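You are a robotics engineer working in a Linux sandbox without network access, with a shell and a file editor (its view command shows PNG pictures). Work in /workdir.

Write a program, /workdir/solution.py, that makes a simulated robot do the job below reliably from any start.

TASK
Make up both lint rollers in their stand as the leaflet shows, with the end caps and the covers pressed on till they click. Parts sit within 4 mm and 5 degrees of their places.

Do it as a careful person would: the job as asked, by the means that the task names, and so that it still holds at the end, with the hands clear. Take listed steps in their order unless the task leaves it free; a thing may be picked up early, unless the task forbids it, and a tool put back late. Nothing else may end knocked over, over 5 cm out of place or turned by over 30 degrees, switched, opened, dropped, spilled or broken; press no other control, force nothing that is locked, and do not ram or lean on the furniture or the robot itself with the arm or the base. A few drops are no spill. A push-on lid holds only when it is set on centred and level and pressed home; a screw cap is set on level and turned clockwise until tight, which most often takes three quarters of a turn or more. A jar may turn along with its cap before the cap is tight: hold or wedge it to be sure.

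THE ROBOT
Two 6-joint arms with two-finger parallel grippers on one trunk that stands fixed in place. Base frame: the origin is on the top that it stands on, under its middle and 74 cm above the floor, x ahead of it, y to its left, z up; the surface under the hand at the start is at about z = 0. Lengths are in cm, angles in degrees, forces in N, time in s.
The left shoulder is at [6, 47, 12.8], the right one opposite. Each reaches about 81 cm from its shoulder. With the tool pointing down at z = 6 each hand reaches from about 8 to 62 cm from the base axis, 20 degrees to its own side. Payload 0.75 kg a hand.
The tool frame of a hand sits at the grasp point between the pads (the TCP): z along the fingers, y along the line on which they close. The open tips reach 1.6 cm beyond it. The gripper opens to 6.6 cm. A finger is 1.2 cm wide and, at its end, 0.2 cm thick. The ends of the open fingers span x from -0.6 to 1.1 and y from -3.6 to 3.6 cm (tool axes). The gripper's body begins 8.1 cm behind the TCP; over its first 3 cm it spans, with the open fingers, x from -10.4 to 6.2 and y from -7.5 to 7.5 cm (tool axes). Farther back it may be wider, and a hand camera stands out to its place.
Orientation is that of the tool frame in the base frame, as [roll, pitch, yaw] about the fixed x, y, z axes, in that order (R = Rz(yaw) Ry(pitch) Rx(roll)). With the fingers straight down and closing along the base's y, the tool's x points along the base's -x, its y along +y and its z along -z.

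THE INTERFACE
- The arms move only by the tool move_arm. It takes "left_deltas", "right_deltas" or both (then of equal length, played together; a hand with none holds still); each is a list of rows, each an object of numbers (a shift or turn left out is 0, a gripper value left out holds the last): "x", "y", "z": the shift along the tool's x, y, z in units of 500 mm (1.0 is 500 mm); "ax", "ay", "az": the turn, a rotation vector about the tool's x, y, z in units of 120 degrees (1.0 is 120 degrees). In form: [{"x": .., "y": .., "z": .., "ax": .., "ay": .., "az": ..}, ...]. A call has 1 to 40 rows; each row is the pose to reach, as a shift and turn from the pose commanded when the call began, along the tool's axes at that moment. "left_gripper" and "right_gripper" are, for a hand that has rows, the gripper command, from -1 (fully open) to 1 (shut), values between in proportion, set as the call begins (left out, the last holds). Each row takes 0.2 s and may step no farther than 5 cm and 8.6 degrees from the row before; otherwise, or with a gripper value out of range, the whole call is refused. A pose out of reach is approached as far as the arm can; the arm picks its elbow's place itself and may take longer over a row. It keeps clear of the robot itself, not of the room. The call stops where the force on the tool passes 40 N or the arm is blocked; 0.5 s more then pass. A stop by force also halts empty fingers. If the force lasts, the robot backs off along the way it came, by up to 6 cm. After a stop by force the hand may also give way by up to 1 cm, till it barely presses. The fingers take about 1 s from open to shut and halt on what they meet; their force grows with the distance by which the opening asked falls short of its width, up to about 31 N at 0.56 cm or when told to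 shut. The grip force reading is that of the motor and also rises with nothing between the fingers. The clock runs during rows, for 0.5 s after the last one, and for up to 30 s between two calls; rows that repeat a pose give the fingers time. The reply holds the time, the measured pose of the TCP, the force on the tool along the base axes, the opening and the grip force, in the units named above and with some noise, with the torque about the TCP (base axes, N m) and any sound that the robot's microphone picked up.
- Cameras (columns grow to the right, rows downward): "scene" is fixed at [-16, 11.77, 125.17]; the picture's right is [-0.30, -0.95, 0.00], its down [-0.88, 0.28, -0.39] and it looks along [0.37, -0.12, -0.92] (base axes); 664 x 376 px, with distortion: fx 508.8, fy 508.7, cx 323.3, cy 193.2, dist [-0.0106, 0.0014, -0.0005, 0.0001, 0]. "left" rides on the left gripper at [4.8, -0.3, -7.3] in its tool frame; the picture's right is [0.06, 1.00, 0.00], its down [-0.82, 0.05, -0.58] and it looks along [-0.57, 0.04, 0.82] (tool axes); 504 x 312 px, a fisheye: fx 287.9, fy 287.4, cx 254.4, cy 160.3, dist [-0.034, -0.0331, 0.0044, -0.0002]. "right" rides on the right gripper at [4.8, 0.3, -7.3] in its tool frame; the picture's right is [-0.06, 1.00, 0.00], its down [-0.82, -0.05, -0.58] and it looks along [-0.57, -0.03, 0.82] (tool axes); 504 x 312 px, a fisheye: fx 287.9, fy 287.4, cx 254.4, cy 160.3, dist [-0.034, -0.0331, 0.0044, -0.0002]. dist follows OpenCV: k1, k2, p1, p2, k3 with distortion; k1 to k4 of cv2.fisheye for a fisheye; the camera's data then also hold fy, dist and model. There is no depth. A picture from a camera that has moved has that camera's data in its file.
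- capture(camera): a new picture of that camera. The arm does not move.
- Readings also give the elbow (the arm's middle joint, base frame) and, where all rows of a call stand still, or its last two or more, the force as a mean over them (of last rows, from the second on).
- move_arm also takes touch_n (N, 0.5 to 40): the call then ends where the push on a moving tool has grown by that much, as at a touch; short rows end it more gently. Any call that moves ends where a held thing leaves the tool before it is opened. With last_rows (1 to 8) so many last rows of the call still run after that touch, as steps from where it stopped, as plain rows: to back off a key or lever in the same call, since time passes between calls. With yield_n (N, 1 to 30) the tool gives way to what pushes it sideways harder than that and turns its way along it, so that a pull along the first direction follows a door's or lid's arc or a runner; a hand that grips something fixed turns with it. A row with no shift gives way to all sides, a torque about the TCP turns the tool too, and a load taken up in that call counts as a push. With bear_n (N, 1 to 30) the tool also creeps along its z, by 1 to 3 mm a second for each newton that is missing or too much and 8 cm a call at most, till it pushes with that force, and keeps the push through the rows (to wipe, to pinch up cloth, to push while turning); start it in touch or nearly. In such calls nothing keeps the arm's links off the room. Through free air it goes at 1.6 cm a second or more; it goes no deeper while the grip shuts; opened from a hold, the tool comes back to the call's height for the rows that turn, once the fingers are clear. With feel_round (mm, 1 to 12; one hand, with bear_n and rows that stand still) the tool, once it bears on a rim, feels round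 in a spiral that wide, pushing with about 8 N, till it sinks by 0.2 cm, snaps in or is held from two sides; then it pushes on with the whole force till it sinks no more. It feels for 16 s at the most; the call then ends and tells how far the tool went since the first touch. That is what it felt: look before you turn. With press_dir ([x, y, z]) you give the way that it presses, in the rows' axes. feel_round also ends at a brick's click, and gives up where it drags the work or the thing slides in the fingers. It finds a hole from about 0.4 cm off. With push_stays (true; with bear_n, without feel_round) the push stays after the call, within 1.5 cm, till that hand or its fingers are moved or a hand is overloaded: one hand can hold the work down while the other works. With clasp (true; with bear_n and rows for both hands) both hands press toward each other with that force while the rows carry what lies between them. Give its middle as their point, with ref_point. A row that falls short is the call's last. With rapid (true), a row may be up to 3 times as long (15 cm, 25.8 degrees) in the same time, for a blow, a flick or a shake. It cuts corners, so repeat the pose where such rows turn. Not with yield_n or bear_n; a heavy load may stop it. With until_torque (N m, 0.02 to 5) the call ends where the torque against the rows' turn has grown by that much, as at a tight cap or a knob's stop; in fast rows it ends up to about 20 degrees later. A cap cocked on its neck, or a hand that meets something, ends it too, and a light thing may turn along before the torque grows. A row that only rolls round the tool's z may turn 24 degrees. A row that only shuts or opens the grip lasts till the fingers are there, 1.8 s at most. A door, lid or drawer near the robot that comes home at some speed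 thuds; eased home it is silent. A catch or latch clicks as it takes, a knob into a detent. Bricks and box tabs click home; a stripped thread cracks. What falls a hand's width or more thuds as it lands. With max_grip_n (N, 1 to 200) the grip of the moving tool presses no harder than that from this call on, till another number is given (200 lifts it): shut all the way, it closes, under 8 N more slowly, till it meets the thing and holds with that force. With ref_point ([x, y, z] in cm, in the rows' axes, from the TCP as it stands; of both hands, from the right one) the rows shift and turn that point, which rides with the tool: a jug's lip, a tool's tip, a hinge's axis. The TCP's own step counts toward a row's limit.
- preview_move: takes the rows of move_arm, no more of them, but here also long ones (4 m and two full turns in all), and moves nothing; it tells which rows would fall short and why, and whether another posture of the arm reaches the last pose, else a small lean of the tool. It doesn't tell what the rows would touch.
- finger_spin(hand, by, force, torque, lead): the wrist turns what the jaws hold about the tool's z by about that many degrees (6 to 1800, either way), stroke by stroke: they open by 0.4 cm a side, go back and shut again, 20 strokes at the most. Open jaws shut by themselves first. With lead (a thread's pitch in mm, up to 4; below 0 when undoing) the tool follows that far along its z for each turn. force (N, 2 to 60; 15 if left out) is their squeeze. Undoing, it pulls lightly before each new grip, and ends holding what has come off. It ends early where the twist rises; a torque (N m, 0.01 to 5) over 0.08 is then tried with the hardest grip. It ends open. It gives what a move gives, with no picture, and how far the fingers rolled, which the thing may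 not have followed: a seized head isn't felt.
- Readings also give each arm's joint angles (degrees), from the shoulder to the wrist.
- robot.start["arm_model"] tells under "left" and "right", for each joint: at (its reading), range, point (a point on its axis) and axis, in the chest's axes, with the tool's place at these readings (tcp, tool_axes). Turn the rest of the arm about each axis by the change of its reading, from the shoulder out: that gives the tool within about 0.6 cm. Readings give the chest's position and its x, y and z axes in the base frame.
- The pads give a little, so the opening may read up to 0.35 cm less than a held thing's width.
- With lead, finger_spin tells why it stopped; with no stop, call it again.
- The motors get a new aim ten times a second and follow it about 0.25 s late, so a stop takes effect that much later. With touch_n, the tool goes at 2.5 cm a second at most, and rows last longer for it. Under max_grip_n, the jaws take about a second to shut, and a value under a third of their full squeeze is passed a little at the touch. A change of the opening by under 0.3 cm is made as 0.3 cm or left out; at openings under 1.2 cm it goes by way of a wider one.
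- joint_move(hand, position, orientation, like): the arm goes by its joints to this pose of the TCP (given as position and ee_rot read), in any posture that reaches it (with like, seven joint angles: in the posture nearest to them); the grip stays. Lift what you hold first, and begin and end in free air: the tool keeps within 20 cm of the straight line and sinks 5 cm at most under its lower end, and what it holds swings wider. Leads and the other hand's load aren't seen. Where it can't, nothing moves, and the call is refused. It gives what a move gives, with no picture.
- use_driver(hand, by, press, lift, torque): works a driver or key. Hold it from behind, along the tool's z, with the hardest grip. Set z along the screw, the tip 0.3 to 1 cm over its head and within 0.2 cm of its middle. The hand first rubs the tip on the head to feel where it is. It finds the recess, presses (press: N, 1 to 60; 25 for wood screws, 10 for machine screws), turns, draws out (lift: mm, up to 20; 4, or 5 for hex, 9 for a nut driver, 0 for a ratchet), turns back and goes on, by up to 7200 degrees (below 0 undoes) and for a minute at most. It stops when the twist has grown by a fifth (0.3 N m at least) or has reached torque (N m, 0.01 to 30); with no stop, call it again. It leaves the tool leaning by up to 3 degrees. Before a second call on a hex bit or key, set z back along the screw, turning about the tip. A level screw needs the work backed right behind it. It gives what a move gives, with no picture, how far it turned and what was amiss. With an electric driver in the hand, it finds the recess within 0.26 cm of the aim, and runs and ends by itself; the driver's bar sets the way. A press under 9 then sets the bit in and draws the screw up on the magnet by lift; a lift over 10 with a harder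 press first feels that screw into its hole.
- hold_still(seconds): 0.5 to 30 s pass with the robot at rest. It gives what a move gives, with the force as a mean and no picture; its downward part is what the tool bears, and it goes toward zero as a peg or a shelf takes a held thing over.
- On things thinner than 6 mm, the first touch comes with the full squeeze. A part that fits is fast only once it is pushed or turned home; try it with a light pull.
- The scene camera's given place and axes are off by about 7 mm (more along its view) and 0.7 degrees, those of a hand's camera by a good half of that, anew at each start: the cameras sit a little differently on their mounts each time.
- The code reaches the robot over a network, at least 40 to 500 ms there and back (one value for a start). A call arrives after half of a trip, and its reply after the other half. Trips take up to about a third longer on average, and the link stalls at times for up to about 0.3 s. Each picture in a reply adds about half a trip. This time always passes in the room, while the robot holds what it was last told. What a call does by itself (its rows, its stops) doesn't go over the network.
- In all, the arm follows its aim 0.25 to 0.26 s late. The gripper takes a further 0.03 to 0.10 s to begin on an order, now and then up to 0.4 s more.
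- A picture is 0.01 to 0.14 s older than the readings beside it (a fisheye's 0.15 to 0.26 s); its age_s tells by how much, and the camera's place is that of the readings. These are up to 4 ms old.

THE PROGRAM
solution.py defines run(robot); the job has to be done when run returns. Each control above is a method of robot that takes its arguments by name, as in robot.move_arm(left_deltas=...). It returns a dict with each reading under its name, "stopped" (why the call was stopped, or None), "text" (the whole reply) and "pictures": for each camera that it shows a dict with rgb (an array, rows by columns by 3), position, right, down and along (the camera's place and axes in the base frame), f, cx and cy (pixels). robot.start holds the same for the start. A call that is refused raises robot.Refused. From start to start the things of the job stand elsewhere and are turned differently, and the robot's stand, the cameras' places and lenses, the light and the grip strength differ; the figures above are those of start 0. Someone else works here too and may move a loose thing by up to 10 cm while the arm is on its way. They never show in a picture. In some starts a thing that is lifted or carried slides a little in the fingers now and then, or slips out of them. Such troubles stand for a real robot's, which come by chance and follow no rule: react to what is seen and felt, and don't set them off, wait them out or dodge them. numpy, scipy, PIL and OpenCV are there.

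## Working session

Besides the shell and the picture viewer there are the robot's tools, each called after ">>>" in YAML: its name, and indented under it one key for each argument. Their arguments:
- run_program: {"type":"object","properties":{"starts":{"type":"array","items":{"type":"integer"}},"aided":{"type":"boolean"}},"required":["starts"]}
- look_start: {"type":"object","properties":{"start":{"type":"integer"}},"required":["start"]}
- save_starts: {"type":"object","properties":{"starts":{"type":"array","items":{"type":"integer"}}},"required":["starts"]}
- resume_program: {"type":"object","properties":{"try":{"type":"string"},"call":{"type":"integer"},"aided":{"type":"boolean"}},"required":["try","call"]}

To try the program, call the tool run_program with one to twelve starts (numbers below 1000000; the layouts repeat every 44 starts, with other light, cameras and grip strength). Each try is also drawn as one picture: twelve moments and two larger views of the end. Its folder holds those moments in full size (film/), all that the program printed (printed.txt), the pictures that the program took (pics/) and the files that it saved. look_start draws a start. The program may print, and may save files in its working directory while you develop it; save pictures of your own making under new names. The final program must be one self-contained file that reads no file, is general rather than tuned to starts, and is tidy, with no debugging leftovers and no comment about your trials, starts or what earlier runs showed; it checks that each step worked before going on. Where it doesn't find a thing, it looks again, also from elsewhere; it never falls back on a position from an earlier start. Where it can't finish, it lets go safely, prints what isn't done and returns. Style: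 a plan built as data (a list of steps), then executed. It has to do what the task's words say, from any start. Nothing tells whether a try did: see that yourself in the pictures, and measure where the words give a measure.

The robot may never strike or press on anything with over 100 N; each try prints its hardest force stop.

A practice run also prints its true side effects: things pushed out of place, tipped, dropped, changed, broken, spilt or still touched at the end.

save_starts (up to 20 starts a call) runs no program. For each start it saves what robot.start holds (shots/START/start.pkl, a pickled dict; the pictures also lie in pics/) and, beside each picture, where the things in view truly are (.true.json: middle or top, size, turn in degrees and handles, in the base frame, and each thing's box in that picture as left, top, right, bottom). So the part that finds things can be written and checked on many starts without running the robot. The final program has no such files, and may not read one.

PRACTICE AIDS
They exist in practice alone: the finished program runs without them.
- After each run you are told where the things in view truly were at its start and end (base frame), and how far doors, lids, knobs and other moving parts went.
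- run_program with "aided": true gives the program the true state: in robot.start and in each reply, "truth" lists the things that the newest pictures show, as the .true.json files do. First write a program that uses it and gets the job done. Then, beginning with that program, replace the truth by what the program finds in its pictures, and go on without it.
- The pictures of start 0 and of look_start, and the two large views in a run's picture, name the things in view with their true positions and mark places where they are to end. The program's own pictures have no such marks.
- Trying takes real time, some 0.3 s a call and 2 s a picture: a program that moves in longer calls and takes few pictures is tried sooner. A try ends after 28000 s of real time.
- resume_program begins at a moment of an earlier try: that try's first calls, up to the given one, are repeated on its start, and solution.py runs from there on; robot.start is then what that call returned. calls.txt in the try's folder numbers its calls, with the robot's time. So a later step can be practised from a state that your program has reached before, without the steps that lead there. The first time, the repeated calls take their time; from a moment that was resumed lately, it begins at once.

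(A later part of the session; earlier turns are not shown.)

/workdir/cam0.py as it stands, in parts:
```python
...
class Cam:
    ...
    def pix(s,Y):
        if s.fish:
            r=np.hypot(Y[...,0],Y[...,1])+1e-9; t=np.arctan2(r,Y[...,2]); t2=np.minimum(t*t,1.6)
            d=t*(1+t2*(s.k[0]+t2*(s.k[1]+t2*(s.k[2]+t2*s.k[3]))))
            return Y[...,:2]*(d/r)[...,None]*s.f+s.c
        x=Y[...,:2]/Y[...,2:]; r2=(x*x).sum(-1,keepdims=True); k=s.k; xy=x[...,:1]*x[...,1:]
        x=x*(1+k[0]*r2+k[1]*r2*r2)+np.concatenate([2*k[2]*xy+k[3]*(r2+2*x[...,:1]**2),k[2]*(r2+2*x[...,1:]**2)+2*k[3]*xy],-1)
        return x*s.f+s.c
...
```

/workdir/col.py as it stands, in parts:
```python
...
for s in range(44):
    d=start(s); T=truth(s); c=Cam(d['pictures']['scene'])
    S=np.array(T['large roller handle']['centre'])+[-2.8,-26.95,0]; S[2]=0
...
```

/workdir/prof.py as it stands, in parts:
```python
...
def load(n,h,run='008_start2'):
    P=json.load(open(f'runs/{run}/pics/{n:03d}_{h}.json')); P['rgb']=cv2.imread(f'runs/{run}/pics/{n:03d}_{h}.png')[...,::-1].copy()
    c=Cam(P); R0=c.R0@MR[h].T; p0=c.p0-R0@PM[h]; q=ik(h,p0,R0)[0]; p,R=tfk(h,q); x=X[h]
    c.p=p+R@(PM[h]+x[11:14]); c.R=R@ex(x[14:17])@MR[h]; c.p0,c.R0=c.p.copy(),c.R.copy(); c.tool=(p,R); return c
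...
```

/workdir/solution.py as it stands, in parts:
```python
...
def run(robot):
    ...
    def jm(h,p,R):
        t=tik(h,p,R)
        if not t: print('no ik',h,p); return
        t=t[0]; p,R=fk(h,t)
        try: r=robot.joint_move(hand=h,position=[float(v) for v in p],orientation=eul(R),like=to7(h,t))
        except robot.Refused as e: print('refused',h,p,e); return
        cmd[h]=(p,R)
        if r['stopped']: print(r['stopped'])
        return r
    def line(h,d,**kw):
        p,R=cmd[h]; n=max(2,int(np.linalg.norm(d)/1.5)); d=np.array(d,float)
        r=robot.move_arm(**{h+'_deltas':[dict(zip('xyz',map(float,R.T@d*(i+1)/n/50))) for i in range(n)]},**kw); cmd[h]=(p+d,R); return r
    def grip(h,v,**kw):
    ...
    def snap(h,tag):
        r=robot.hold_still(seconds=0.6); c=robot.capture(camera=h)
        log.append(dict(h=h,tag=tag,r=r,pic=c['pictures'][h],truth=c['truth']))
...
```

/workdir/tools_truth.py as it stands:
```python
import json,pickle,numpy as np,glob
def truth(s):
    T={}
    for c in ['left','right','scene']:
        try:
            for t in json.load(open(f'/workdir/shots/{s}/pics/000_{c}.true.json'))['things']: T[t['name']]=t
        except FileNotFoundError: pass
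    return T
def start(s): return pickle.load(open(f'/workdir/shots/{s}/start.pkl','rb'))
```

```bash
mkdir -p /workdir/src; cd /workdir; cat > src/a_geom.py <<'E'
"""Makes up two lint rollers in their stand: handles, sticky rolls, end caps, covers.

Both arms are first calibrated against the work mat and the stand. Then one hand takes
each part while the camera of the other measures it against the place where it belongs.
Lengths are in cm; poses are 4 x 4 matrices in the base frame.
"""
import itertools
import warnings
from dataclasses import dataclass, field

import cv2
import numpy as np
from numpy.linalg import inv, norm
from scipy.optimize import least_squares
from scipy.spatial import ConvexHull
from scipy.spatial.transform import Rotation

X, Y, Z = np.eye(3)
rad, deg = np.radians, np.degrees


class Trouble(Exception):
    """A step did not go as it should."""


# ---------------------------------------------------------------- geometry

def about(axis, angle):
    """Turn(s) about coordinate axis 0, 1 or 2."""
    i, j = (axis + 1) % 3, (axis + 2) % 3
    pose = np.zeros(np.shape(angle) + (4, 4))
    pose[..., axis, axis] = pose[..., 3, 3] = 1
    pose[..., i, i] = pose[..., j, j] = np.cos(angle)
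    pose[..., j, i], pose[..., i, j] = np.sin(angle), -np.sin(angle)
    return pose


def shift(vector):
    pose = about(0, np.zeros(np.shape(vector)[:-1]))
    pose[..., :3, 3] = vector
    return pose


def twist(six):
    """Pose from a shift and a rotation vector."""
    pose = shift(six[:3])
    pose[:3, :3] = cv2.Rodrigues(np.array(six[3:], float))[0]
    return pose


def untwist(pose):
    return np.r_[pose[:3, 3], Rotation.from_matrix(pose[:3, :3]).as_rotvec()]


def place(pose, points):
    return np.asarray(points, float) @ np.swapaxes(pose[..., :3, :3], -1, -2) + (
        pose[..., None, :3, 3] if pose.ndim > 2 else pose[:3, 3])


def gap(start, end):
    """Shift and turn, along the base axes, that take one pose to another."""
    return np.r_[end[:3, 3] - start[:3, 3], untwist(end @ inv(start))[3:]]


def moved(pose, six):
    """A pose shifted, and turned about its own origin, along the base axes."""
    return shift(pose[:3, 3]) @ twist(six) @ shift(-pose[:3, 3]) @ pose


def aimed(azimuth, pitch, roll=0):
    """Tool axes pointing to an azimuth, so far below level; at roll 0 the camera is underneath."""
    return about(2, rad(azimuth)) @ about(1, rad(90 + np.asarray(pitch))) @ about(2, rad(roll))


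def unit(vectors):
    return vectors / (norm(vectors, axis=-1, keepdims=True) + 1e-12)


def ring(count):
    angles = np.arange(count) * 2 * np.pi / count
    return np.c_[np.cos(angles), np.sin(angles), np.zeros(count)]


def ramp(value, low, high):
    return np.clip((value - low) / (high - low), 0, 1)


# ---------------------------------------------------------------- the robot's build

SHOULDERS = {"left": (6, 47, 12.8), "right": (6, -47, 12.8)}
UPPER_ARM, FOREARM, HAND = np.array([5.955, 0, 30]), 30, 19.98
JOINT_RANGE = rad([[-160, -95, 25, -165, -98, -165], [160, 64, 165, 165, 112, 165]])
JOINT_LEVERS = np.array([50, 50, 45, 14, 24, 12])
FULL_OPENING = 6.6
# A finger in sections: z, least and most x, inner and outer y beyond half the opening.
FINGER = np.array([[1.6, -0.35, 0.8, 0, 0.25], [-4, -2.6, 2.6, 0.5, 2.6],
                   [-5.5, -3.1, 3.2, 0.65, 2.8], [-8.1, -2.3, 2.3, 0.7, 2.8]])
# Balls (x, y, z, radius) that hold the rest of the hand, the forearm and the upper arm.
HAND_BALLS = np.array([[x, y, -9.4, 1.8] for x in (-1.1, 1.1) for y in np.linspace(-6.5, 6.5, 6)]
                      + [[5.3, 0, -8.3, 1.3], [3.3, 0, -9.2, 1], [-9, 0, -12, 3.2], [-5, 0, -13, 2.2],
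                         [0, 0, -12.5, 3.5], [0, 0, -16, 3.8], [0, 0, -20, 3.8]])
FOREARM_BALLS = np.array([[0, 0, z, 3.6] for z in np.linspace(0, 26, 7)])
UPPER_BALLS = np.array([[0, 0, z, 4.5] for z in np.linspace(0, 30, 5)])


def links(joints):
    """Poses of upper arm, forearm and tool, from the shoulder."""
    q = np.moveaxis(joints, -1, 0)
    upper = about(2, q[0]) @ about(1, q[1])
    fore = upper @ shift(UPPER_ARM) @ about(1, q[2])
    wrist = fore @ shift(FOREARM * Z) @ about(2, q[3]) @ about(1, q[4]) @ about(2, q[5])
    return upper, fore, wrist @ shift(HAND * Z)


def postures(tool):
    """Joint angles for tool pose(s), for both bends of the wrist; NaN out of reach."""
    x, y, z = np.moveaxis(tool[..., :3, 3] - HAND * tool[..., :3, 2], -1, 0)
    upper, crank = norm(UPPER_ARM), np.arctan2(UPPER_ARM[0], UPPER_ARM[2])
    cosine = (x * x + y * y + z * z - upper ** 2 - FOREARM ** 2) / (2 * upper * FOREARM)
    bend = np.arccos(np.where(abs(cosine) < 1, cosine, np.nan))
    waist, elbow = np.arctan2(y, x), bend + crank
    shoulder = (np.arctan2(np.hypot(x, y), z) - crank
                - np.arctan2(FOREARM * np.sin(bend), upper + FOREARM * cosine))
    m = about(1, -shoulder - elbow) @ about(2, -waist) @ tool
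    return np.array([np.stack([waist, shoulder, elbow, np.arctan2(s * m[..., 1, 2], s * m[..., 0, 2]),
                               s * np.arccos(np.clip(m[..., 2, 2], -1, 1)),
                               np.arctan2(s * m[..., 2, 1], -s * m[..., 2, 0])], -1) for s in (1, -1)])


def finger_corners(opening, side):
    return np.array([[x, side * (opening / 2 + y), row[0]]
                     for row in FINGER for x in row[1:3] for y in row[3:]])


def finger_balls(opening):
    """Balls along both edges of both fingers, from the tips back."""
    balls = []
    for z in (1.4, 0.7, -0.1, -1.1, -2.4, -4, -5.5, -7.2):
        x0, x1, y0, y1 = (np.interp(-z, -FINGER[:, 0], column) for column in FINGER.T[1:])
        radius = (y1 - y0) / 2 + 0.05
        balls += [[x, side * (opening + y0 + y1) / 2, z, radius]
                  for x in (x0 + 0.8 * radius, x1 - 0.8 * radius) for side in (1, -1)]
    return np.array(balls)


def placed_balls(pose, balls):
    centres = place(pose, balls[:, :3])
    return np.concatenate([centres, np.broadcast_to(balls[:, 3:], centres.shape[:-1] + (1,))], -1)


def ball_gaps(balls, others):
    """For each ball, its distance from the nearest of the others."""
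    apart = norm(balls[..., :, None, :3] - others[..., None, :, :3], axis=-1)
    return (apart - others[..., None, :, 3]).min(-1) - balls[..., 3]


@dataclass
class Block:
    """A box, or a cylinder along its z, that the arms keep off."""
    pose: np.ndarray
    half: tuple
    round: bool = False

    def distance(self, points):
        x, y, z = np.moveaxis(abs(place(inv(self.pose), points)), -1, 0)
        a, b, c = self.half
        beyond = np.array([np.hypot(x, y) - a, z - c] if self.round else [x - a, y - b, z - c])
        return norm(np.maximum(beyond, 0), axis=0) + np.minimum(beyond.max(0), 0)
E
cat > src/d_arm.py <<'E'


# ---------------------------------------------------------------- one arm

class Arm:
    """An arm, its readings and what is known of their errors."""

    # Expected size of the errors: six joint offsets, the shoulder's pose, the camera's mount.
    ERROR_SIZES = np.r_[rad([1.5, 1, 1, 3, 3, 3]), [0.5] * 3, rad([0.3, 0.3, 0.01]), [0.5] * 3, rad([0.5] * 3)]

    def __init__(self, cell, side, start):
        self.cell, self.side = cell, side
        self.signs = np.array([-1, 1, 1, -1, 1, -1] if side == "left" else [1] * 6)
        self.shoulder = shift(SHOULDERS[side])
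        self.errors = np.zeros(len(self.ERROR_SIZES))
        self.load = None
        self.update(start, stopped=True)
        self.mount = inv(self.reading) @ camera_pose(start["pictures"][side])

    def update(self, reply, stopped):
        self.joints = rad(np.delete(reply[f"{self.side}_joint angles"], 2)) * self.signs
        self.opening = reply[f"{self.side}_width"]
        self.force = np.array(reply[f"{self.side}_ft_force"])
        self.reading = shift(reply[f"{self.side}_position"])
        self.reading[:3, :3] = Rotation.from_euler("xyz", reply[f"{self.side}_ee_rot"], degrees=True).as_matrix()
        if stopped:
            self.command = self.reading

    # ---- where it truly is

    def true_links(self, joints):
        base = self.shoulder @ twist(self.errors[6:12])
        return [base @ link for link in links(joints + self.errors[:6])]

    def true_tool(self, joints, reading):
        return self.true_links(joints)[2] @ inv(self.shoulder @ links(joints)[2]) @ reading

    @property
    def tool(self):
        return self.true_tool(self.joints, self.reading)

    @property
    def camera_mount(self):
        return twist(self.errors[12:]) @ self.mount

    def solve(self, tool):
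        """Joint readings that truly give tool pose(s), for both bends of the wrist."""
        joints = postures(inv(self.shoulder @ twist(self.errors[6:12])) @ tool) - self.errors[:6]
        within = ((joints > JOINT_RANGE[0]) & (joints < JOINT_RANGE[1])).all(-1, keepdims=True)
        return np.where(within, joints, np.nan)

    def reading_for(self, tool, near):
        """What the arm reads when its tool is truly at this pose."""
        both = postures(inv(self.shoulder @ twist(self.errors[6:12])) @ tool) - self.errors[:6]
        if np.isnan(both).any():
            raise Trouble("a pose is out of reach")
        return self.shoulder @ links(both[np.argmax(np.cos(both - near).sum(1))])[2]

    # ---- what it would touch

    def balls(self, joints, opening=None, load=None):
        """Balls round the arm: fingers first, then hand, load, forearm and upper arm."""
        upper, fore, tool = self.true_links(joints)
        on_tool = [finger_balls(self.opening if opening is None else opening), HAND_BALLS]
        if load is not None:
            on_tool.append(load)
        return np.concatenate([placed_balls(tool, np.vstack(on_tool)), placed_balls(fore, FOREARM_BALLS),
                               placed_balls(upper, UPPER_BALLS)], -2)

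    def load_balls(self):
        return placed_balls(self.load.in_hand, self.load.balls()) if self.load else None

    def room(self, joints):
        """Least free space round the arm and its load in each of these postures."""
        balls = self.balls(joints, load=self.load_balls())
        other = self.cell.other(self)
        on_arm = len(FOREARM_BALLS) + len(UPPER_BALLS)
        return np.min([self.cell.free_space(balls).min(-1),
                       ball_gaps(balls, other.balls(other.joints, load=other.load_balls())).min(-1) - 1,
                       ball_gaps(balls[..., :-on_arm - 3 * (not self.load), :][..., -12:, :],
                                 balls[..., -on_arm:-on_arm + 5, :]).min(-1) + 2], 0)

    def way_to(self, goal, margin=3.0):
        """Postures that lead to the goal clear of everything (two trees grown toward each other)."""
        ends = np.array([self.joints, goal])
        end_room = self.room(ends) - 0.15

        def length(a, b):
            return norm((a - b) * JOINT_LEVERS, axis=-1)

        def free_part(a, b):
            steps = np.linspace(a, b, int(length(a, b) / 1.5) + 2)
            needed = np.minimum(margin, (end_room + 0.2 * length(steps[:, None], ends)).min(1))
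            blocked = np.flatnonzero(self.room(steps) < needed)
            return steps[max(blocked[0] - 2, 0)] if len(blocked) else b

        if free_part(ends[0], goal) is goal:
            return [goal]
        trees = [[[ends[0]]], [[goal]]]
        for attempt in range(600):
            spread = 0.35 + attempt / 300
            target = ends[0] + self.cell.random.random() * (goal - ends[0])
            target = np.clip(target + self.cell.random.normal(0, spread, 6), *JOINT_RANGE)
            joined = []
            for tree in trees[::(-1) ** attempt]:
                branch = tree[np.argmin(length(np.array([way[-1] for way in tree]), target))]
                reached = free_part(branch[-1], target)
                tree.append(branch + [reached])
                joined.append(reached is target)
                target = reached
            if joined[1]:
                way = trees[0][-1] + trees[1][-1][-2::-1]
                break
        else:
            raise Trouble("no free way for the arm")
        way = list(np.vstack([np.linspace(a, b, 4) for a, b in zip(way, way[1:])]))
        stops, at = [], 0
        while at < len(way) - 1:
            at = next((i for i in range(len(way) - 1, at, -1) if free_part(way[at], way[i]) is way[i]), at + 1)
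            stops.append(way[at])
        return stops

    # ---- moving

    def travel(self, goal):
        """Goes to a posture through free air."""
        start = self.joints
        for stop in self.way_to(goal):
            for joints in np.linspace(start, stop, int(deg(abs(stop - start).max()) / 70) + 2)[1:]:
                self.swing(joints)
            start = stop

    def swing(self, joints):
        pose = self.shoulder @ links(joints)[2]
        sag = 0.018 * norm((pose - self.shoulder)[:2, 3])
        pose = shift(sag * Z) @ pose
        try:
            reply = self.cell.call("joint_move", self, hand=self.side, position=pose[:3, 3].tolist(),
                                   orientation=Rotation.from_matrix(pose[:3, :3]).as_euler("xyz", True).tolist(),
                                   like=np.insert(deg(joints * self.signs), 2, 0).tolist())
            if not reply["stopped"]:
                self.command = pose
        except self.cell.robot.Refused:
            steps = np.linspace(self.joints, joints, int(norm((joints - self.joints) * JOINT_LEVERS) / 1.5) + 3)
            reply = self.play(shift(sag * Z) @ self.shoulder @ links(steps[1:])[2])
        if reply["stopped"]:
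            raise Trouble(f"the {self.side} arm was stopped: {reply['stopped']}")

    def play(self, poses, **options):
        """Commands these poses one after the other."""
        for first in range(0, len(poses), 40):
            batch = poses[first:first + 40]
            rows = [untwist(inv(self.command) @ pose) / np.repeat([50, rad(120)], 3) for pose in batch]
            rows = [dict(zip(("x", "y", "z", "ax", "ay", "az"), row.tolist())) for row in rows]
            reply = self.cell.call("move_arm", self, **{f"{self.side}_deltas": rows}, **options)
            if reply["stopped"]:
                break
            self.command = batch[-1]
        return reply

    def slide(self, six, speed=6.0, **options):
        """Shifts and turns the tool in a straight line from where it is, at so many cm a second."""
        tool = self.tool
        count = max(2, int(np.ceil(max(norm(six[:3]), 20 * norm(six[3:])) / (0.2 * speed))))
        start = self.reading_for(tool, self.joints)
        return self.play([moved(self.command, gap(start, self.reading_for(moved(tool, six * part), self.joints)))
                          for part in np.arange(1, count + 1) / count], **options)

    def reach(self, goal, within=0.15, height=0.25, tries=5, speed=6.0):
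        """Goes straight to a tool pose and takes up the lag of the joints. Tells whether it is there."""
        for attempt in range(tries + 1):
            six = gap(self.tool, goal)
            if norm(six[:2]) < within and abs(six[2]) < height and norm(six[3:]) < within / 10:
                return True
            if attempt < tries and self.slide(six, speed)["stopped"]:
                raise Trouble(f"the {self.side} hand met something")
        return False

    def grip(self, opening, force=200):
        value = float(np.clip(1 - 2 * opening / FULL_OPENING, -1, 1))
        self.play([self.command], max_grip_n=force, **{f"{self.side}_gripper": value})

    def look(self):
        self.cell.call("hold_still", None, seconds=0.5)
        return View(self.cell.robot.capture(camera=self.side)["pictures"][self.side], self)
E
```

```text
(no output)
```

```bash
cd /workdir; python3 -c "
import numpy as np,off1; print(dict(zip(off1.names,np.load('g.npy').round(3).tolist())))"
python3 - <<'E'
import re
s=open('/workdir/src/d_arm.py').read()
a=s.index('    def balls(self'); b=s.index('    def way_to')
s=s[:a]+'''    def balls(self, joints, on_tool):
        """The balls that ride on the tool, then those round the forearm and the upper arm."""
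        upper, fore, tool = self.true_links(joints)
        return np.concatenate([placed_balls(tool, on_tool), placed_balls(fore, FOREARM_BALLS),
                               placed_balls(upper, UPPER_BALLS)], -2)

    def hand_balls(self):
        load = [placed_balls(self.load.pose, self.load.balls())] if self.load else []
        return np.vstack([finger_balls(self.opening), HAND_BALLS] + load)

    def room(self, joints):
        """Least free space round the arm and its load in each of these postures."""
        on_tool, other = self.hand_balls(), self.cell.other(self)
        balls = self.balls(joints, on_tool)
        far_from_wrist = np.flatnonzero(norm(on_tool[:, :3] + HAND * Z, axis=1) > 10)
        return np.min([self.cell.free_space(balls).min(-1),
                       ball_gaps(balls, other.balls(other.joints, other.hand_balls())).min(-1) - 1,
                       ball_gaps(balls[:, far_from_wrist], balls[:, len(on_tool):]).min(-1) + 2.5], 0)

'''+s[b:]
open('/workdir/src/d_arm.py','w').write(s)
E
cat > src/b_things.py <<'E'


# ---------------------------------------------------------------- the things

class Lathe:
    """A turned shape: (radius, height) pairs from the bottom up, perhaps with a bore."""

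    def __init__(self, colour, profile, bore=0.0, at=(0, 0, 0), opaque=True):
        self.colour, self.bore, self.at, self.opaque = colour, bore, np.array(at, float), opaque
        self.profile = np.array(profile, float)
        cones = np.c_[self.profile[:-1], self.profile[1:]]
        self.cones = cones[cones[:, 3] > cones[:, 1]]
        corners = profile + ([(bore, profile[0][1]), (bore, profile[-1][1])] if bore else [])
        self.circles = np.vstack([ring(int(22 * r) + 8) * r + h * Z for r, h in corners])

    def crossed(self, eye, points):
        """Whether the line from the eye to each point passes through the shape."""
        eye, rays = eye - self.at, points - eye
        r0, h0, r1, h1 = self.cones.T
        rise = rays[:, 2:] + 1e-9
        ends = np.array([(h0 - eye[2]) / rise, (h1 - eye[2]) / rise])
        first, last = np.maximum(ends.min(0), 0), np.minimum(ends.max(0), 1)
        slope = (r1 - r0) / (h1 - h0)
        radius, growth = r0 + slope * (eye[2] - h0), slope * rise
        square, mixed = (rays[:, :2] ** 2).sum(1)[:, None], (rays[:, :2] @ eye[:2])[:, None]
        t = np.array([first, last, np.clip((radius * growth - mixed) / (square - growth ** 2), first, last)])
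        off_axis = np.sqrt(abs(eye[:2] @ eye[:2] + 2 * mixed * t + square * t * t))
        return ((last > first) & (off_axis < radius + growth * t).any(0) & (off_axis > self.bore).any(0)).any(1)

    def outline(self, eye):
        """Points of the silhouette, and the outward direction at each, square to the line of sight."""
        local = eye - self.at
        points, tangents = [self.circles], [np.cross(Z, self.circles)]
        for r0, h0, r1, h1 in self.cones:
            cosine = (r0 + (r1 - r0) / (h1 - h0) * (local[2] - h0)) / norm(local[:2])
            if abs(cosine) < 1 and h1 - h0 > 0.25:
                for angle in np.arctan2(local[1], local[0]) + np.array([1, -1]) * np.arccos(cosine):
                    a, b = place(about(2, angle), [[r0, 0, h0], [r1, 0, h1]])
                    points.append(np.linspace(a, b, int((h1 - h0) / 0.3) + 3)[1:-1])
                    tangents.append(np.tile(b - a, (len(points[-1]), 1)))
        points = np.vstack(points) + self.at
        across = unit(np.cross(points - eye, np.vstack(tangents)))
        behind, ahead = (self.crossed(eye, eye + 9 * (points + step * across - eye)) for step in (-0.012, 0.012))
        edge = behind != ahead
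        return points[edge], (across * np.where(behind, 1, -1)[:, None])[edge]


class Plate:
    """The rim of a level rectangle with round corners."""

    opaque = False

    def __init__(self, colour, half_x, half_y, height, corner, spacing):
        self.colour = colour
        points, normals = [], []
        for quarter in range(4):
            a, b = np.array([half_x, half_y])[::(-1) ** quarter] - corner
            side = np.arange(-b + spacing / 2, b, spacing)
            arc = place(about(2, rad(np.arange(9, 90, 18))), [X])[:, 0][:5 * (corner > 0)]
            turn = about(2, quarter * np.pi / 2)
            points.append(place(turn, np.vstack([(a + corner) * X + side[:, None] * Y, [a, b, 0] + corner * arc])))
            normals.append(place(turn, np.vstack([np.tile(X, (len(side), 1)), arc])))
        self.points, self.normals = np.vstack(points) + height * Z, np.vstack(normals)

    def outline(self, eye):
        across = unit(np.cross(self.points - eye, np.cross(Z, self.normals)))
        return self.points, across * np.sign((across * self.normals).sum(1))[:, None]
E
cat > src/c_view.py <<'E'


# ---------------------------------------------------------------- pictures

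def camera_pose(picture):
    pose = shift(picture["position"])
    pose[:3, :3] = Rotation.from_matrix(np.transpose([picture[k] for k in ("right", "down", "along")])).as_matrix()
    return pose


class View:
    def __init__(self, picture, arm=None):
        self.picture=picture; self.arm=arm
        if arm: self.states={a.side:(a.joints,a.reading,a.opening) for a in arm.cell.arms.values()}
E
cat > src/e_cell.py <<'E'
class Cell:
    def __init__(self, robot):
        self.robot = robot
        self.random = np.random.default_rng(0)
        self.arms = {side: Arm(self, side, robot.start) for side in SHOULDERS}
        self.blocks=[]
    def other(self, arm):
        return self.arms["left" if arm.side == "right" else "right"]
    def call(self, control, mover, **arguments):
        reply = getattr(self.robot, control)(**arguments)
        for arm in self.arms.values():
            arm.update(reply, arm is mover and reply["stopped"])
        return reply
    def free_space(self, balls):
        return np.min([block.distance(balls[..., :3]) for block in self.blocks], 0) - balls[..., 3]
E
cat > build.sh <<'E'
cd /workdir; cat src/*.py > main.py
E
sh build.sh
cat > fake.py <<'E'
from main import *
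from tools_truth import *
class Fake:
    Refused=RuntimeError
    def __init__(s,n): s.start=start(n)
E
cat > t1.py <<'E'
from fake import *
import time
np.set_printoptions(precision=1,suppress=True,linewidth=200)
c=Cell(Fake(0)); B=np.array([32.5,-1,0])
c.blocks=[Block(shift([30,0,0]),(60,90,12)),Block(shift(B+[19.9,0,0])@about(1,rad(20))@shift([5,0,14]),(5,24,14.5)),Block(shift([0,0,0]),(6,6,150),True)]
for a in c.arms.values():
    print(a.side,a.room(a.joints[None]),a.mount.round(3),deg(a.joints))
    t=time.time(); a.room(np.tile(a.joints,(100,1))); print(time.time()-t)
E
python3 t1.py
```

```text
{'matx': 15.369, 'maty': 35.316, 'sx': 5.006, 'sy': 10.0, 'sz': 1.9, 'rc': 2.819, 'Rb': 2.072, 'Rp': 1.833, 'zt': 5.645, 'zb': 5.028, 'yb': 4.789, 'yp': -4.838, 'rb': 1.25, 'rp': 1.001, 'zh': 5.392, 'ox': 0.616}
left [-3.7] [[ 0.1 -0.8 -0.6  4.9]
 [ 1.   0.1  0.  -0.3]
 [-0.  -0.6  0.8 -7.3]
 [ 0.   0.   0.   1. ]] [-39.4   2.6  87.4  -0.1  90.7 -39.2]
0.023073911666870117
right [-3.7] [[-0.1 -0.8 -0.6  4.7]
 [ 1.  -0.  -0.   0.2]
 [-0.  -0.6  0.8 -7.4]
 [ 0.   0.   0.   1. ]] [ 54.4  30.9  45.9   0.  104.   54.3]
0.01311349868774414
```

```bash
cd /workdir; sed -i 's/UPPER_BALLS = np.array(\[\[0, 0, z, 4.5\] for z in np.linspace(0, 30, 5)\])/UPPER_BALLS = np.array([[0, 0, z, 4.5] for z in np.linspace(9, 30, 4)])/' src/a_geom.py
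cat >> src/d_arm.py <<'E'

    def facing(self, target, azimuth, elevation, roll, distance):
        """Tool pose(s) from which the camera sees the target just beyond the fingertips."""
        sight = shift(target) @ aimed(azimuth, elevation, roll) @ shift(-np.multiply.outer(distance, Z))
        return sight @ about(1, rad(25)) @ shift(-self.mount[:3, 3])
E
sh build.sh
cat > design.py <<'E'
from fake import *
import cam0
np.set_printoptions(precision=2,suppress=True,linewidth=200)
c=Cell(Fake(0)); A=c.arms['right']; L=c.arms['left']
L.joints=L.solve(shift([32,45,32])@aimed(0,90))[0]; print(deg(L.joints))
G=np.array(list(itertools.product(range(-60,61,30),(35,50,65,80,95),(0,45,-45,90,-90,135,-135,180),(24,32,42))),float)
ok=np.ones((2,len(G)),bool)
def poses(B):
    S=B+[-3,0,3]; az=deg(np.arctan2(S[1]+47,S[0]-6)); return A.solve(A.facing(S,az+G[:,0],G[:,1],G[:,2],G[:,3]))
for bx in (27.5,32.5):
  for by in (-6,9):
    B=np.array([bx,by,0])
    c.blocks=[Block(shift([30,0,0]),(60,90,12)),Block(shift(B+[19.9,0,0])@about(1,rad(20))@shift([5,0,14]),(5,24,14.5)),Block(shift([0,0,0]),(6,6,150),True)]
    Q=poses(B)
    for b in (0,1):
        g=~np.isnan(Q[b,:,0]); r=np.zeros(len(G)); r[g]=A.room(Q[b][g]); ok[b]&=(r>3.5)&(abs(Q[b,:,3])<rad(135))
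print(ok.sum(1))
B=np.array([30,1.5,0]); Q=poses(B); cam=cam0.Cam(c.robot.start['pictures']['right'])
P=[(Plate('m',15.37,35.32,.8,0,1.2),B),(Plate('w',5,10,1.9,2.8,.5),B-[3,0,0])]
mask=cv2.dilate((cam.img.max(2)<45).astype(np.uint8),np.ones((21,21)))
def jac(q,f):
    A.errors[:]=0; T0=f(q); J=[]
    for k in range(18): A.errors[:]=0; A.errors[k]=1e-5; J.append(untwist(inv(T0)@f(q))/1e-5)
    A.errors[:]=0; return T0,np.array(J).T
info=[];C=[]
for b,i in zip(*np.nonzero(ok)):
    T,J=jac(Q[b,i],lambda q:A.true_links(q)[2]@A.camera_mount); H=np.zeros((6,6))
    for s,o in P:
        p,n=s.outline(T[:3,3]-o); p=place(inv(T),p+o); n=n@T[:3,:3]; uv=cam.pix(p); v=(uv>8).all(1)&(uv<[496,304]).all(1)&(p[:,2]>1)
        v[v]&=mask[uv[v,1].astype(int),uv[v,0].astype(int)]==0
        K=(np.c_[n,np.cross(p,n)]*288/norm(p,axis=1)[:,None])[v]; H+=K.T@K/1.0**2
    W=inv(inv(H+1e-6*np.eye(6))+np.diag(np.r_[[.04]*3,rad([.07]*3)]**2)); info.append(J.T@W@J); C.append((b,i))
info=np.array(info)
work=[]
for p,az,pi,ro in itertools.product(([28,0,25],[28,0,32],[40,-20,4],[15,-30,8],[40,0,3]),(20,60),(0,30,60,90),(0,180)):
    for q in A.solve(shift(p)@aimed(az,pi,ro)):
        if not np.isnan(q[0]) and abs(q[3])<2.2: work.append(jac(q,lambda q:A.true_links(q)[2])[1]*np.array([1,1,1,10,10,10])[:,None])
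M=np.mean([w.T@w for w in work],0); H0=np.diag(1/A.ERROR_SIZES**2); sel=[]
def score(H): return np.sqrt(np.einsum('...ij,ji',inv(H),M))
for n in range(1,11):
    sel.append(np.argmin(score(H0+info[sel].sum(0)+info)))
    for rep in range(2):
        for k in range(n): o=sel[:k]+sel[k+1:]; sel[k]=np.argmin(score(H0+info[o].sum(0)+info))
    print(n,score(H0+info[sel].sum(0)))
    if n in (7,8):
        for s in sel: print(G[C[s][1]],deg(Q[C[s]]),A.true_links(Q[C[s]])[2][:3,3])
E
python3 design.py
```

```text
[ -4.4  -16.16  89.29   0.   106.87  -4.4 ]
[69 11]
1 0.956754030187166
2 0.4730415188469685
3 0.22000889305037952
4 0.17909964642255585
5 0.15547282398798262
6 0.14456726372676032
7 0.13844034616986273
[-60.  80. 135.  24.] [  77.21   12.17   89.63  -23.99   53.52 -145.81] [23.47  0.45 17.94]
[  30.   50. -135.   32.] [ 42.41 -17.13 132.22  72.67  30.4  122.91] [ 27.81 -14.    20.47]
[ 0. 35.  0. 32.] [ 66.03 -19.48 125.82   0.41  43.66  -0.78] [ 19.88 -15.54  17.33]
[ 60.  35. -90.  42.] [  13.29    9.25   97.7  -118.95  -76.    -28.02] [ 42.28 -21.    22.32]
[30. 35. 90. 42.] [ 12.12   3.75 105.78  52.12  98.93 -12.97] [ 31.28 -25.64  21.93]
[  0.  65. -45.  32.] [ 75.61  12.43  72.43 -18.23  91.22 -33.15] [22.84 -6.49 24.57]
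[-30.  80.  90.  24.] [ 59.56  14.9   83.46  21.36  64.14 104.32] [25.35 -1.15 18.07]
8 0.13350587479458273
[-60.  80. 135.  24.] [  77.21   12.17   89.63  -23.99   53.52 -145.81] [23.47  0.45 17.94]
[  30.   50. -135.   32.] [ 42.41 -17.13 132.22  72.67  30.4  122.91] [ 27.81 -14.    20.47]
[ 0. 35.  0. 32.] [ 66.03 -19.48 125.82   0.41  43.66  -0.78] [ 19.88 -15.54  17.33]
[ 60.  35. -90.  42.] [ 13.29   9.25  97.7   61.05  76.   151.98] [ 42.28 -21.    22.32]
[30. 35. 90. 42.] [ 12.12   3.75 105.78  52.12  98.93 -12.97] [ 31.28 -25.64  21.93]
[  0.  65. -45.  32.] [ 75.61  12.43  72.43 -18.23  91.22 -33.15] [22.84 -6.49 24.57]
[ 60.  65. 180.  32.] [  36.86   19.53   75.37 -129.88  -86.64  -93.59] [33.31 -7.39 23.67]
[ 0. 35.  0. 32.] [ 66.03 -19.48 125.82   0.41  43.66  -0.78] [ 19.88 -15.54  17.33]
9 0.12889453453021926
10 0.12503061822246458
```

```bash
cd /workdir; cat > solution.py <<'E'
import sys,pickle,warnings; sys.path.insert(0,'/workdir'); warnings.simplefilter('ignore')
from main import *
SURVEY=[(-60,80,135,24),(-30,80,90,24),(30,35,90,42),(0,65,-45,32),(0,35,0,32),(60,35,-90,42),(30,50,-135,32),(60,65,180,32),(0,50,180,38)]
def run(robot):
    log=[]; c=Cell(robot); T={t['name']:t for t in robot.start['truth']}
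    B=np.array(T['lint roller board']['centre'])*[1,1,0]; S=B+[-3,0,3]
    c.blocks=[Block(shift([30,0,0]),(60,90,12)),Block(shift(B+[19.9,0,0])@about(1,rad(20))@shift([5,0,14]),(5,24,14.5)),Block(shift([0,0,0]),(6,6,150),True)]
    def go(a,tools,tag):
        Q=a.solve(tools); Q=np.swapaxes(Q,0,1).reshape(-1,6) if Q.ndim>2 else Q; Q=Q[~np.isnan(Q[:,0])]; Q=Q[abs(Q[:,3])<rad(135)]
        Q=Q[a.room(Q)>3] if len(Q) else Q
        if not len(Q): print('skip',a.side,tag); return False
        a.travel(Q[0]); print(a.side,tag,(a.tool-a.true_links(Q[0])[2])[:3,3].round(2),deg(a.joints-Q[0]).round(1)); return True
    def park(a): go(a,shift([32,SHOULDERS[a.side][1]*.97,32])@aimed(0,90),'park')
    def snap(a,tag):
        v=a.look(); log.append(dict(side=a.side,tag=tag,pic=v.picture,states=v.states))
    try:
        park(c.arms['left']); park(c.arms['right']); log.append(dict(side='scene',pic=robot.capture(camera='scene')['pictures']['scene']))
        for side,s in (('right',1),('left',-1)):
            a=c.arms[side]; az=deg(np.arctan2(*(S-SHOULDERS[side])[1::-1]))
            for w in SURVEY:
                if go(a,a.facing(S,az+s*w[0],w[1],s*w[2],w[3]*np.array([1,1.2,.85,1.4])),w): snap(a,'survey')
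            for p in ([[14,-28,3],[38,-32,3],[40,-8,3]] if s>0 else [[40,10,3],[27,B[1]+22,3]]):
                az=deg(np.arctan2(*(np.array(p)-SHOULDERS[side])[1::-1]))
                for d,el,ro in ((-50,65,0),(50,65,0)):
                    if go(a,a.facing(p,az+d,np.array([el,el+10,el+20]),ro,36.),p): snap(a,'over')
            park(a)
    finally:
        pickle.dump(dict(log=log,start=robot.start),open('log.pkl','wb'))
E
```

```text
(no output)
```

>>> run_program:
  starts: [11]
  aided: true

```text
start 11: the program ran to its end; ended at 125 s after 114 calls; force stops 0; side effects: none; picture: runs/009_start11/film.png
truly, at the start (base frame, cm): large roller handle middle [32.3, 25.9, 4.2], turned -90.0 degrees; large sticky roll middle [36.6, -45.0, 2.0], turned 3.0 degrees; small roller handle middle [31.3, 15.9, 4.2], turned -90.0 degrees; small sticky roll middle [18.7, -26.9, 4.8], turned -116.0 degrees; large end cap middle [32.8, -21.9, 1.6], turned 51.0 degrees; large roller cover middle [42.1, -18.5, 3.4], turned 50.0 degrees; small end cap middle [44.5, 1.4, 1.6], turned 108.0 degrees; small roller cover middle [18.4, -10.8, 2.9], turned 170.0 degrees; lint roller stand middle [29.5, -1.0, 3.3], turned -90.0 degrees; lint roller board middle [32.5, -1.0, 2.2], turned -90.0 degrees; lint roller leaflet middle [62.0, -1.0, 13.3], turned -90.0 degrees
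truly, at the end (base frame, cm): large roller handle middle [32.3, 25.9, 4.2], turned -90.0 degrees; large sticky roll middle [36.6, -45.0, 2.0], turned 3.0 degrees; small roller handle middle [31.3, 15.9, 4.2], turned -90.0 degrees; small sticky roll middle [18.7, -26.9, 4.8], turned -116.0 degrees; large end cap middle [32.8, -21.9, 1.6], turned 51.0 degrees; large roller cover middle [42.1, -18.5, 3.4], turned 50.0 degrees; small end cap middle [44.5, 1.4, 1.6], turned 108.0 degrees; small roller cover middle [18.4, -10.8, 2.9], turned 170.0 degrees
left park [ 0.59 -0.1  -0.22] [-0.1  1.7 -1.2 -0.   0.6 -0.2]
right park [ 0.51  0.19 -0.07] [ 0.4  1.6 -1.4 -0.1  0.9  0.3]
right (-60, 80, 135, 24) [ 0.07 -0.15  0.62] [-0.1 -0.1 -1.2  0.5  1.7 -0.3]
right (-30, 80, 90, 24) [ 0.3  -0.    0.74] [-0.2 -0.1 -1.4 -0.4  1.2 -0. ]
right (30, 35, 90, 42) [ 0.31  0.07 -0.45] [ 0.3  1.5 -0.9 -0.4  0.4  1. ]
right (0, 65, -45, 32) [-0.05 -0.26  0.13] [-0.3  0.3 -0.8  0.5  1.6 -0.3]
right (0, 35, 0, 32) [-0.05  0.15 -0.09] [ 0.4  1.1 -1.2 -0.5  1.7  0.2]
right (60, 35, -90, 42) [-0.33 -0.16  0.13] [ 0.  -0.3 -0.4 -1.   0.9  0.8]
right (30, 50, -135, 32) [ 0.24  0.06 -0.18] [-0.3  0.8 -1.2 -2.8  0.9  2.8]
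right (60, 65, 180, 32) [-0.25 -0.01  0.16] [ 0.2 -0.1 -0.3 -0.2  0.6  1.6]
skip right (0, 50, 180, 38)
right [14, -28, 3] [-0.02  0.36  0.1 ] [-0.5  1.1 -0.8  0.4  0.4 -0.1]
right [14, -28, 3] [-0.22 -0.08 -0.12] [ 0.5  0.1  0.2 -0.2  0.6  0.6]
right [38, -32, 3] [-0.17 -0.26  0.03] [-0.3  0.3 -0.3  0.1  1.4 -0.5]
right [38, -32, 3] [-0.2   0.1   0.06] [ 0.3  0.4 -0.5 -0.1  1.2  0.2]
right [40, -8, 3] [ 0.15 -0.06  0.22] [-0.3  1.1 -2.2  0.   1.9 -0.2]
right [40, -8, 3] [-0.08  0.04  0.15] [ 0.1  1.5 -2.7 -0.1  2.4  0.3]
right park [ 0.44  0.09 -0.01] [ 0.2  1.7 -1.6  0.   1.3 -0.3]
left (-60, 80, 135, 24) [0.01 0.38 0.34] [ 0.2 -0.2 -0.7 -0.8  1.8  0.3]
left (-30, 80, 90, 24) [-0.04  0.05  0.77] [-0.1 -0.3 -1.2  0.5  1.4 -0.1]
left (30, 35, 90, 42) [ 0.45 -0.08 -0.61] [-0.2  1.8 -1.   0.5  0.3 -1.3]
left (0, 65, -45, 32) [-0.11  0.27  0.2 ] [ 0.3  0.3 -0.9 -0.6  1.7  0.4]
left (0, 35, 0, 32) [ 0.03 -0.15 -0.34] [-0.3  1.4 -1.1  0.4  1.6 -0.2]
left (60, 35, -90, 42) [-0.23  0.07  0.13] [-0.2 -0.4 -0.2  1.1  0.4 -0.8]
left (30, 50, -135, 32) [ 0.26 -0.13 -0.38] [ 0.1  1.1 -1.2  2.9  0.6 -3.2]
left (60, 65, 180, 32) [-0.16  0.05  0.31] [-0.2 -0.  -0.6  0.2  0.7 -1.6]
skip left (0, 50, 180, 38)
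left [40, 10, 3] [0.01 0.07 0.28] [ 0.2  1.1 -2.2 -0.3  2.  -0.1]
left [40, 10, 3] [ 0.34 -0.28 -0.43] [ 0.3  2.3 -2.8 -0.1  2.2  0.3]
left [27, np.float64(21.0), 3] [ 0.32 -0.33 -0.22] [-0.2  1.8 -1.3  0.   1.1 -0.3]
left [27, np.float64(21.0), 3] [ 0.26 -0.33 -0.24] [ 0.3  1.7 -1.2 -0.1  1.   0.5]
left park [ 0.45 -0.1  -0.66] [-0.2  1.8 -0.4 -0.   0.7 -0.2]
```

```bash
cd /workdir; sed -i 's/a.travel(Q\[0\]); print(.*); return True/a.travel(Q[0]); return True/; s/,(0,50,180,38)\]/]/' solution.py; grep -n "travel\|SURVEY=" solution.py
```

```text
3:SURVEY=[(-60,80,135,24),(-30,80,90,24),(30,35,90,42),(0,65,-45,32),(0,35,0,32),(60,35,-90,42),(30,50,-135,32),(60,65,180,32)]
12:        a.travel(Q[0]); return True
```

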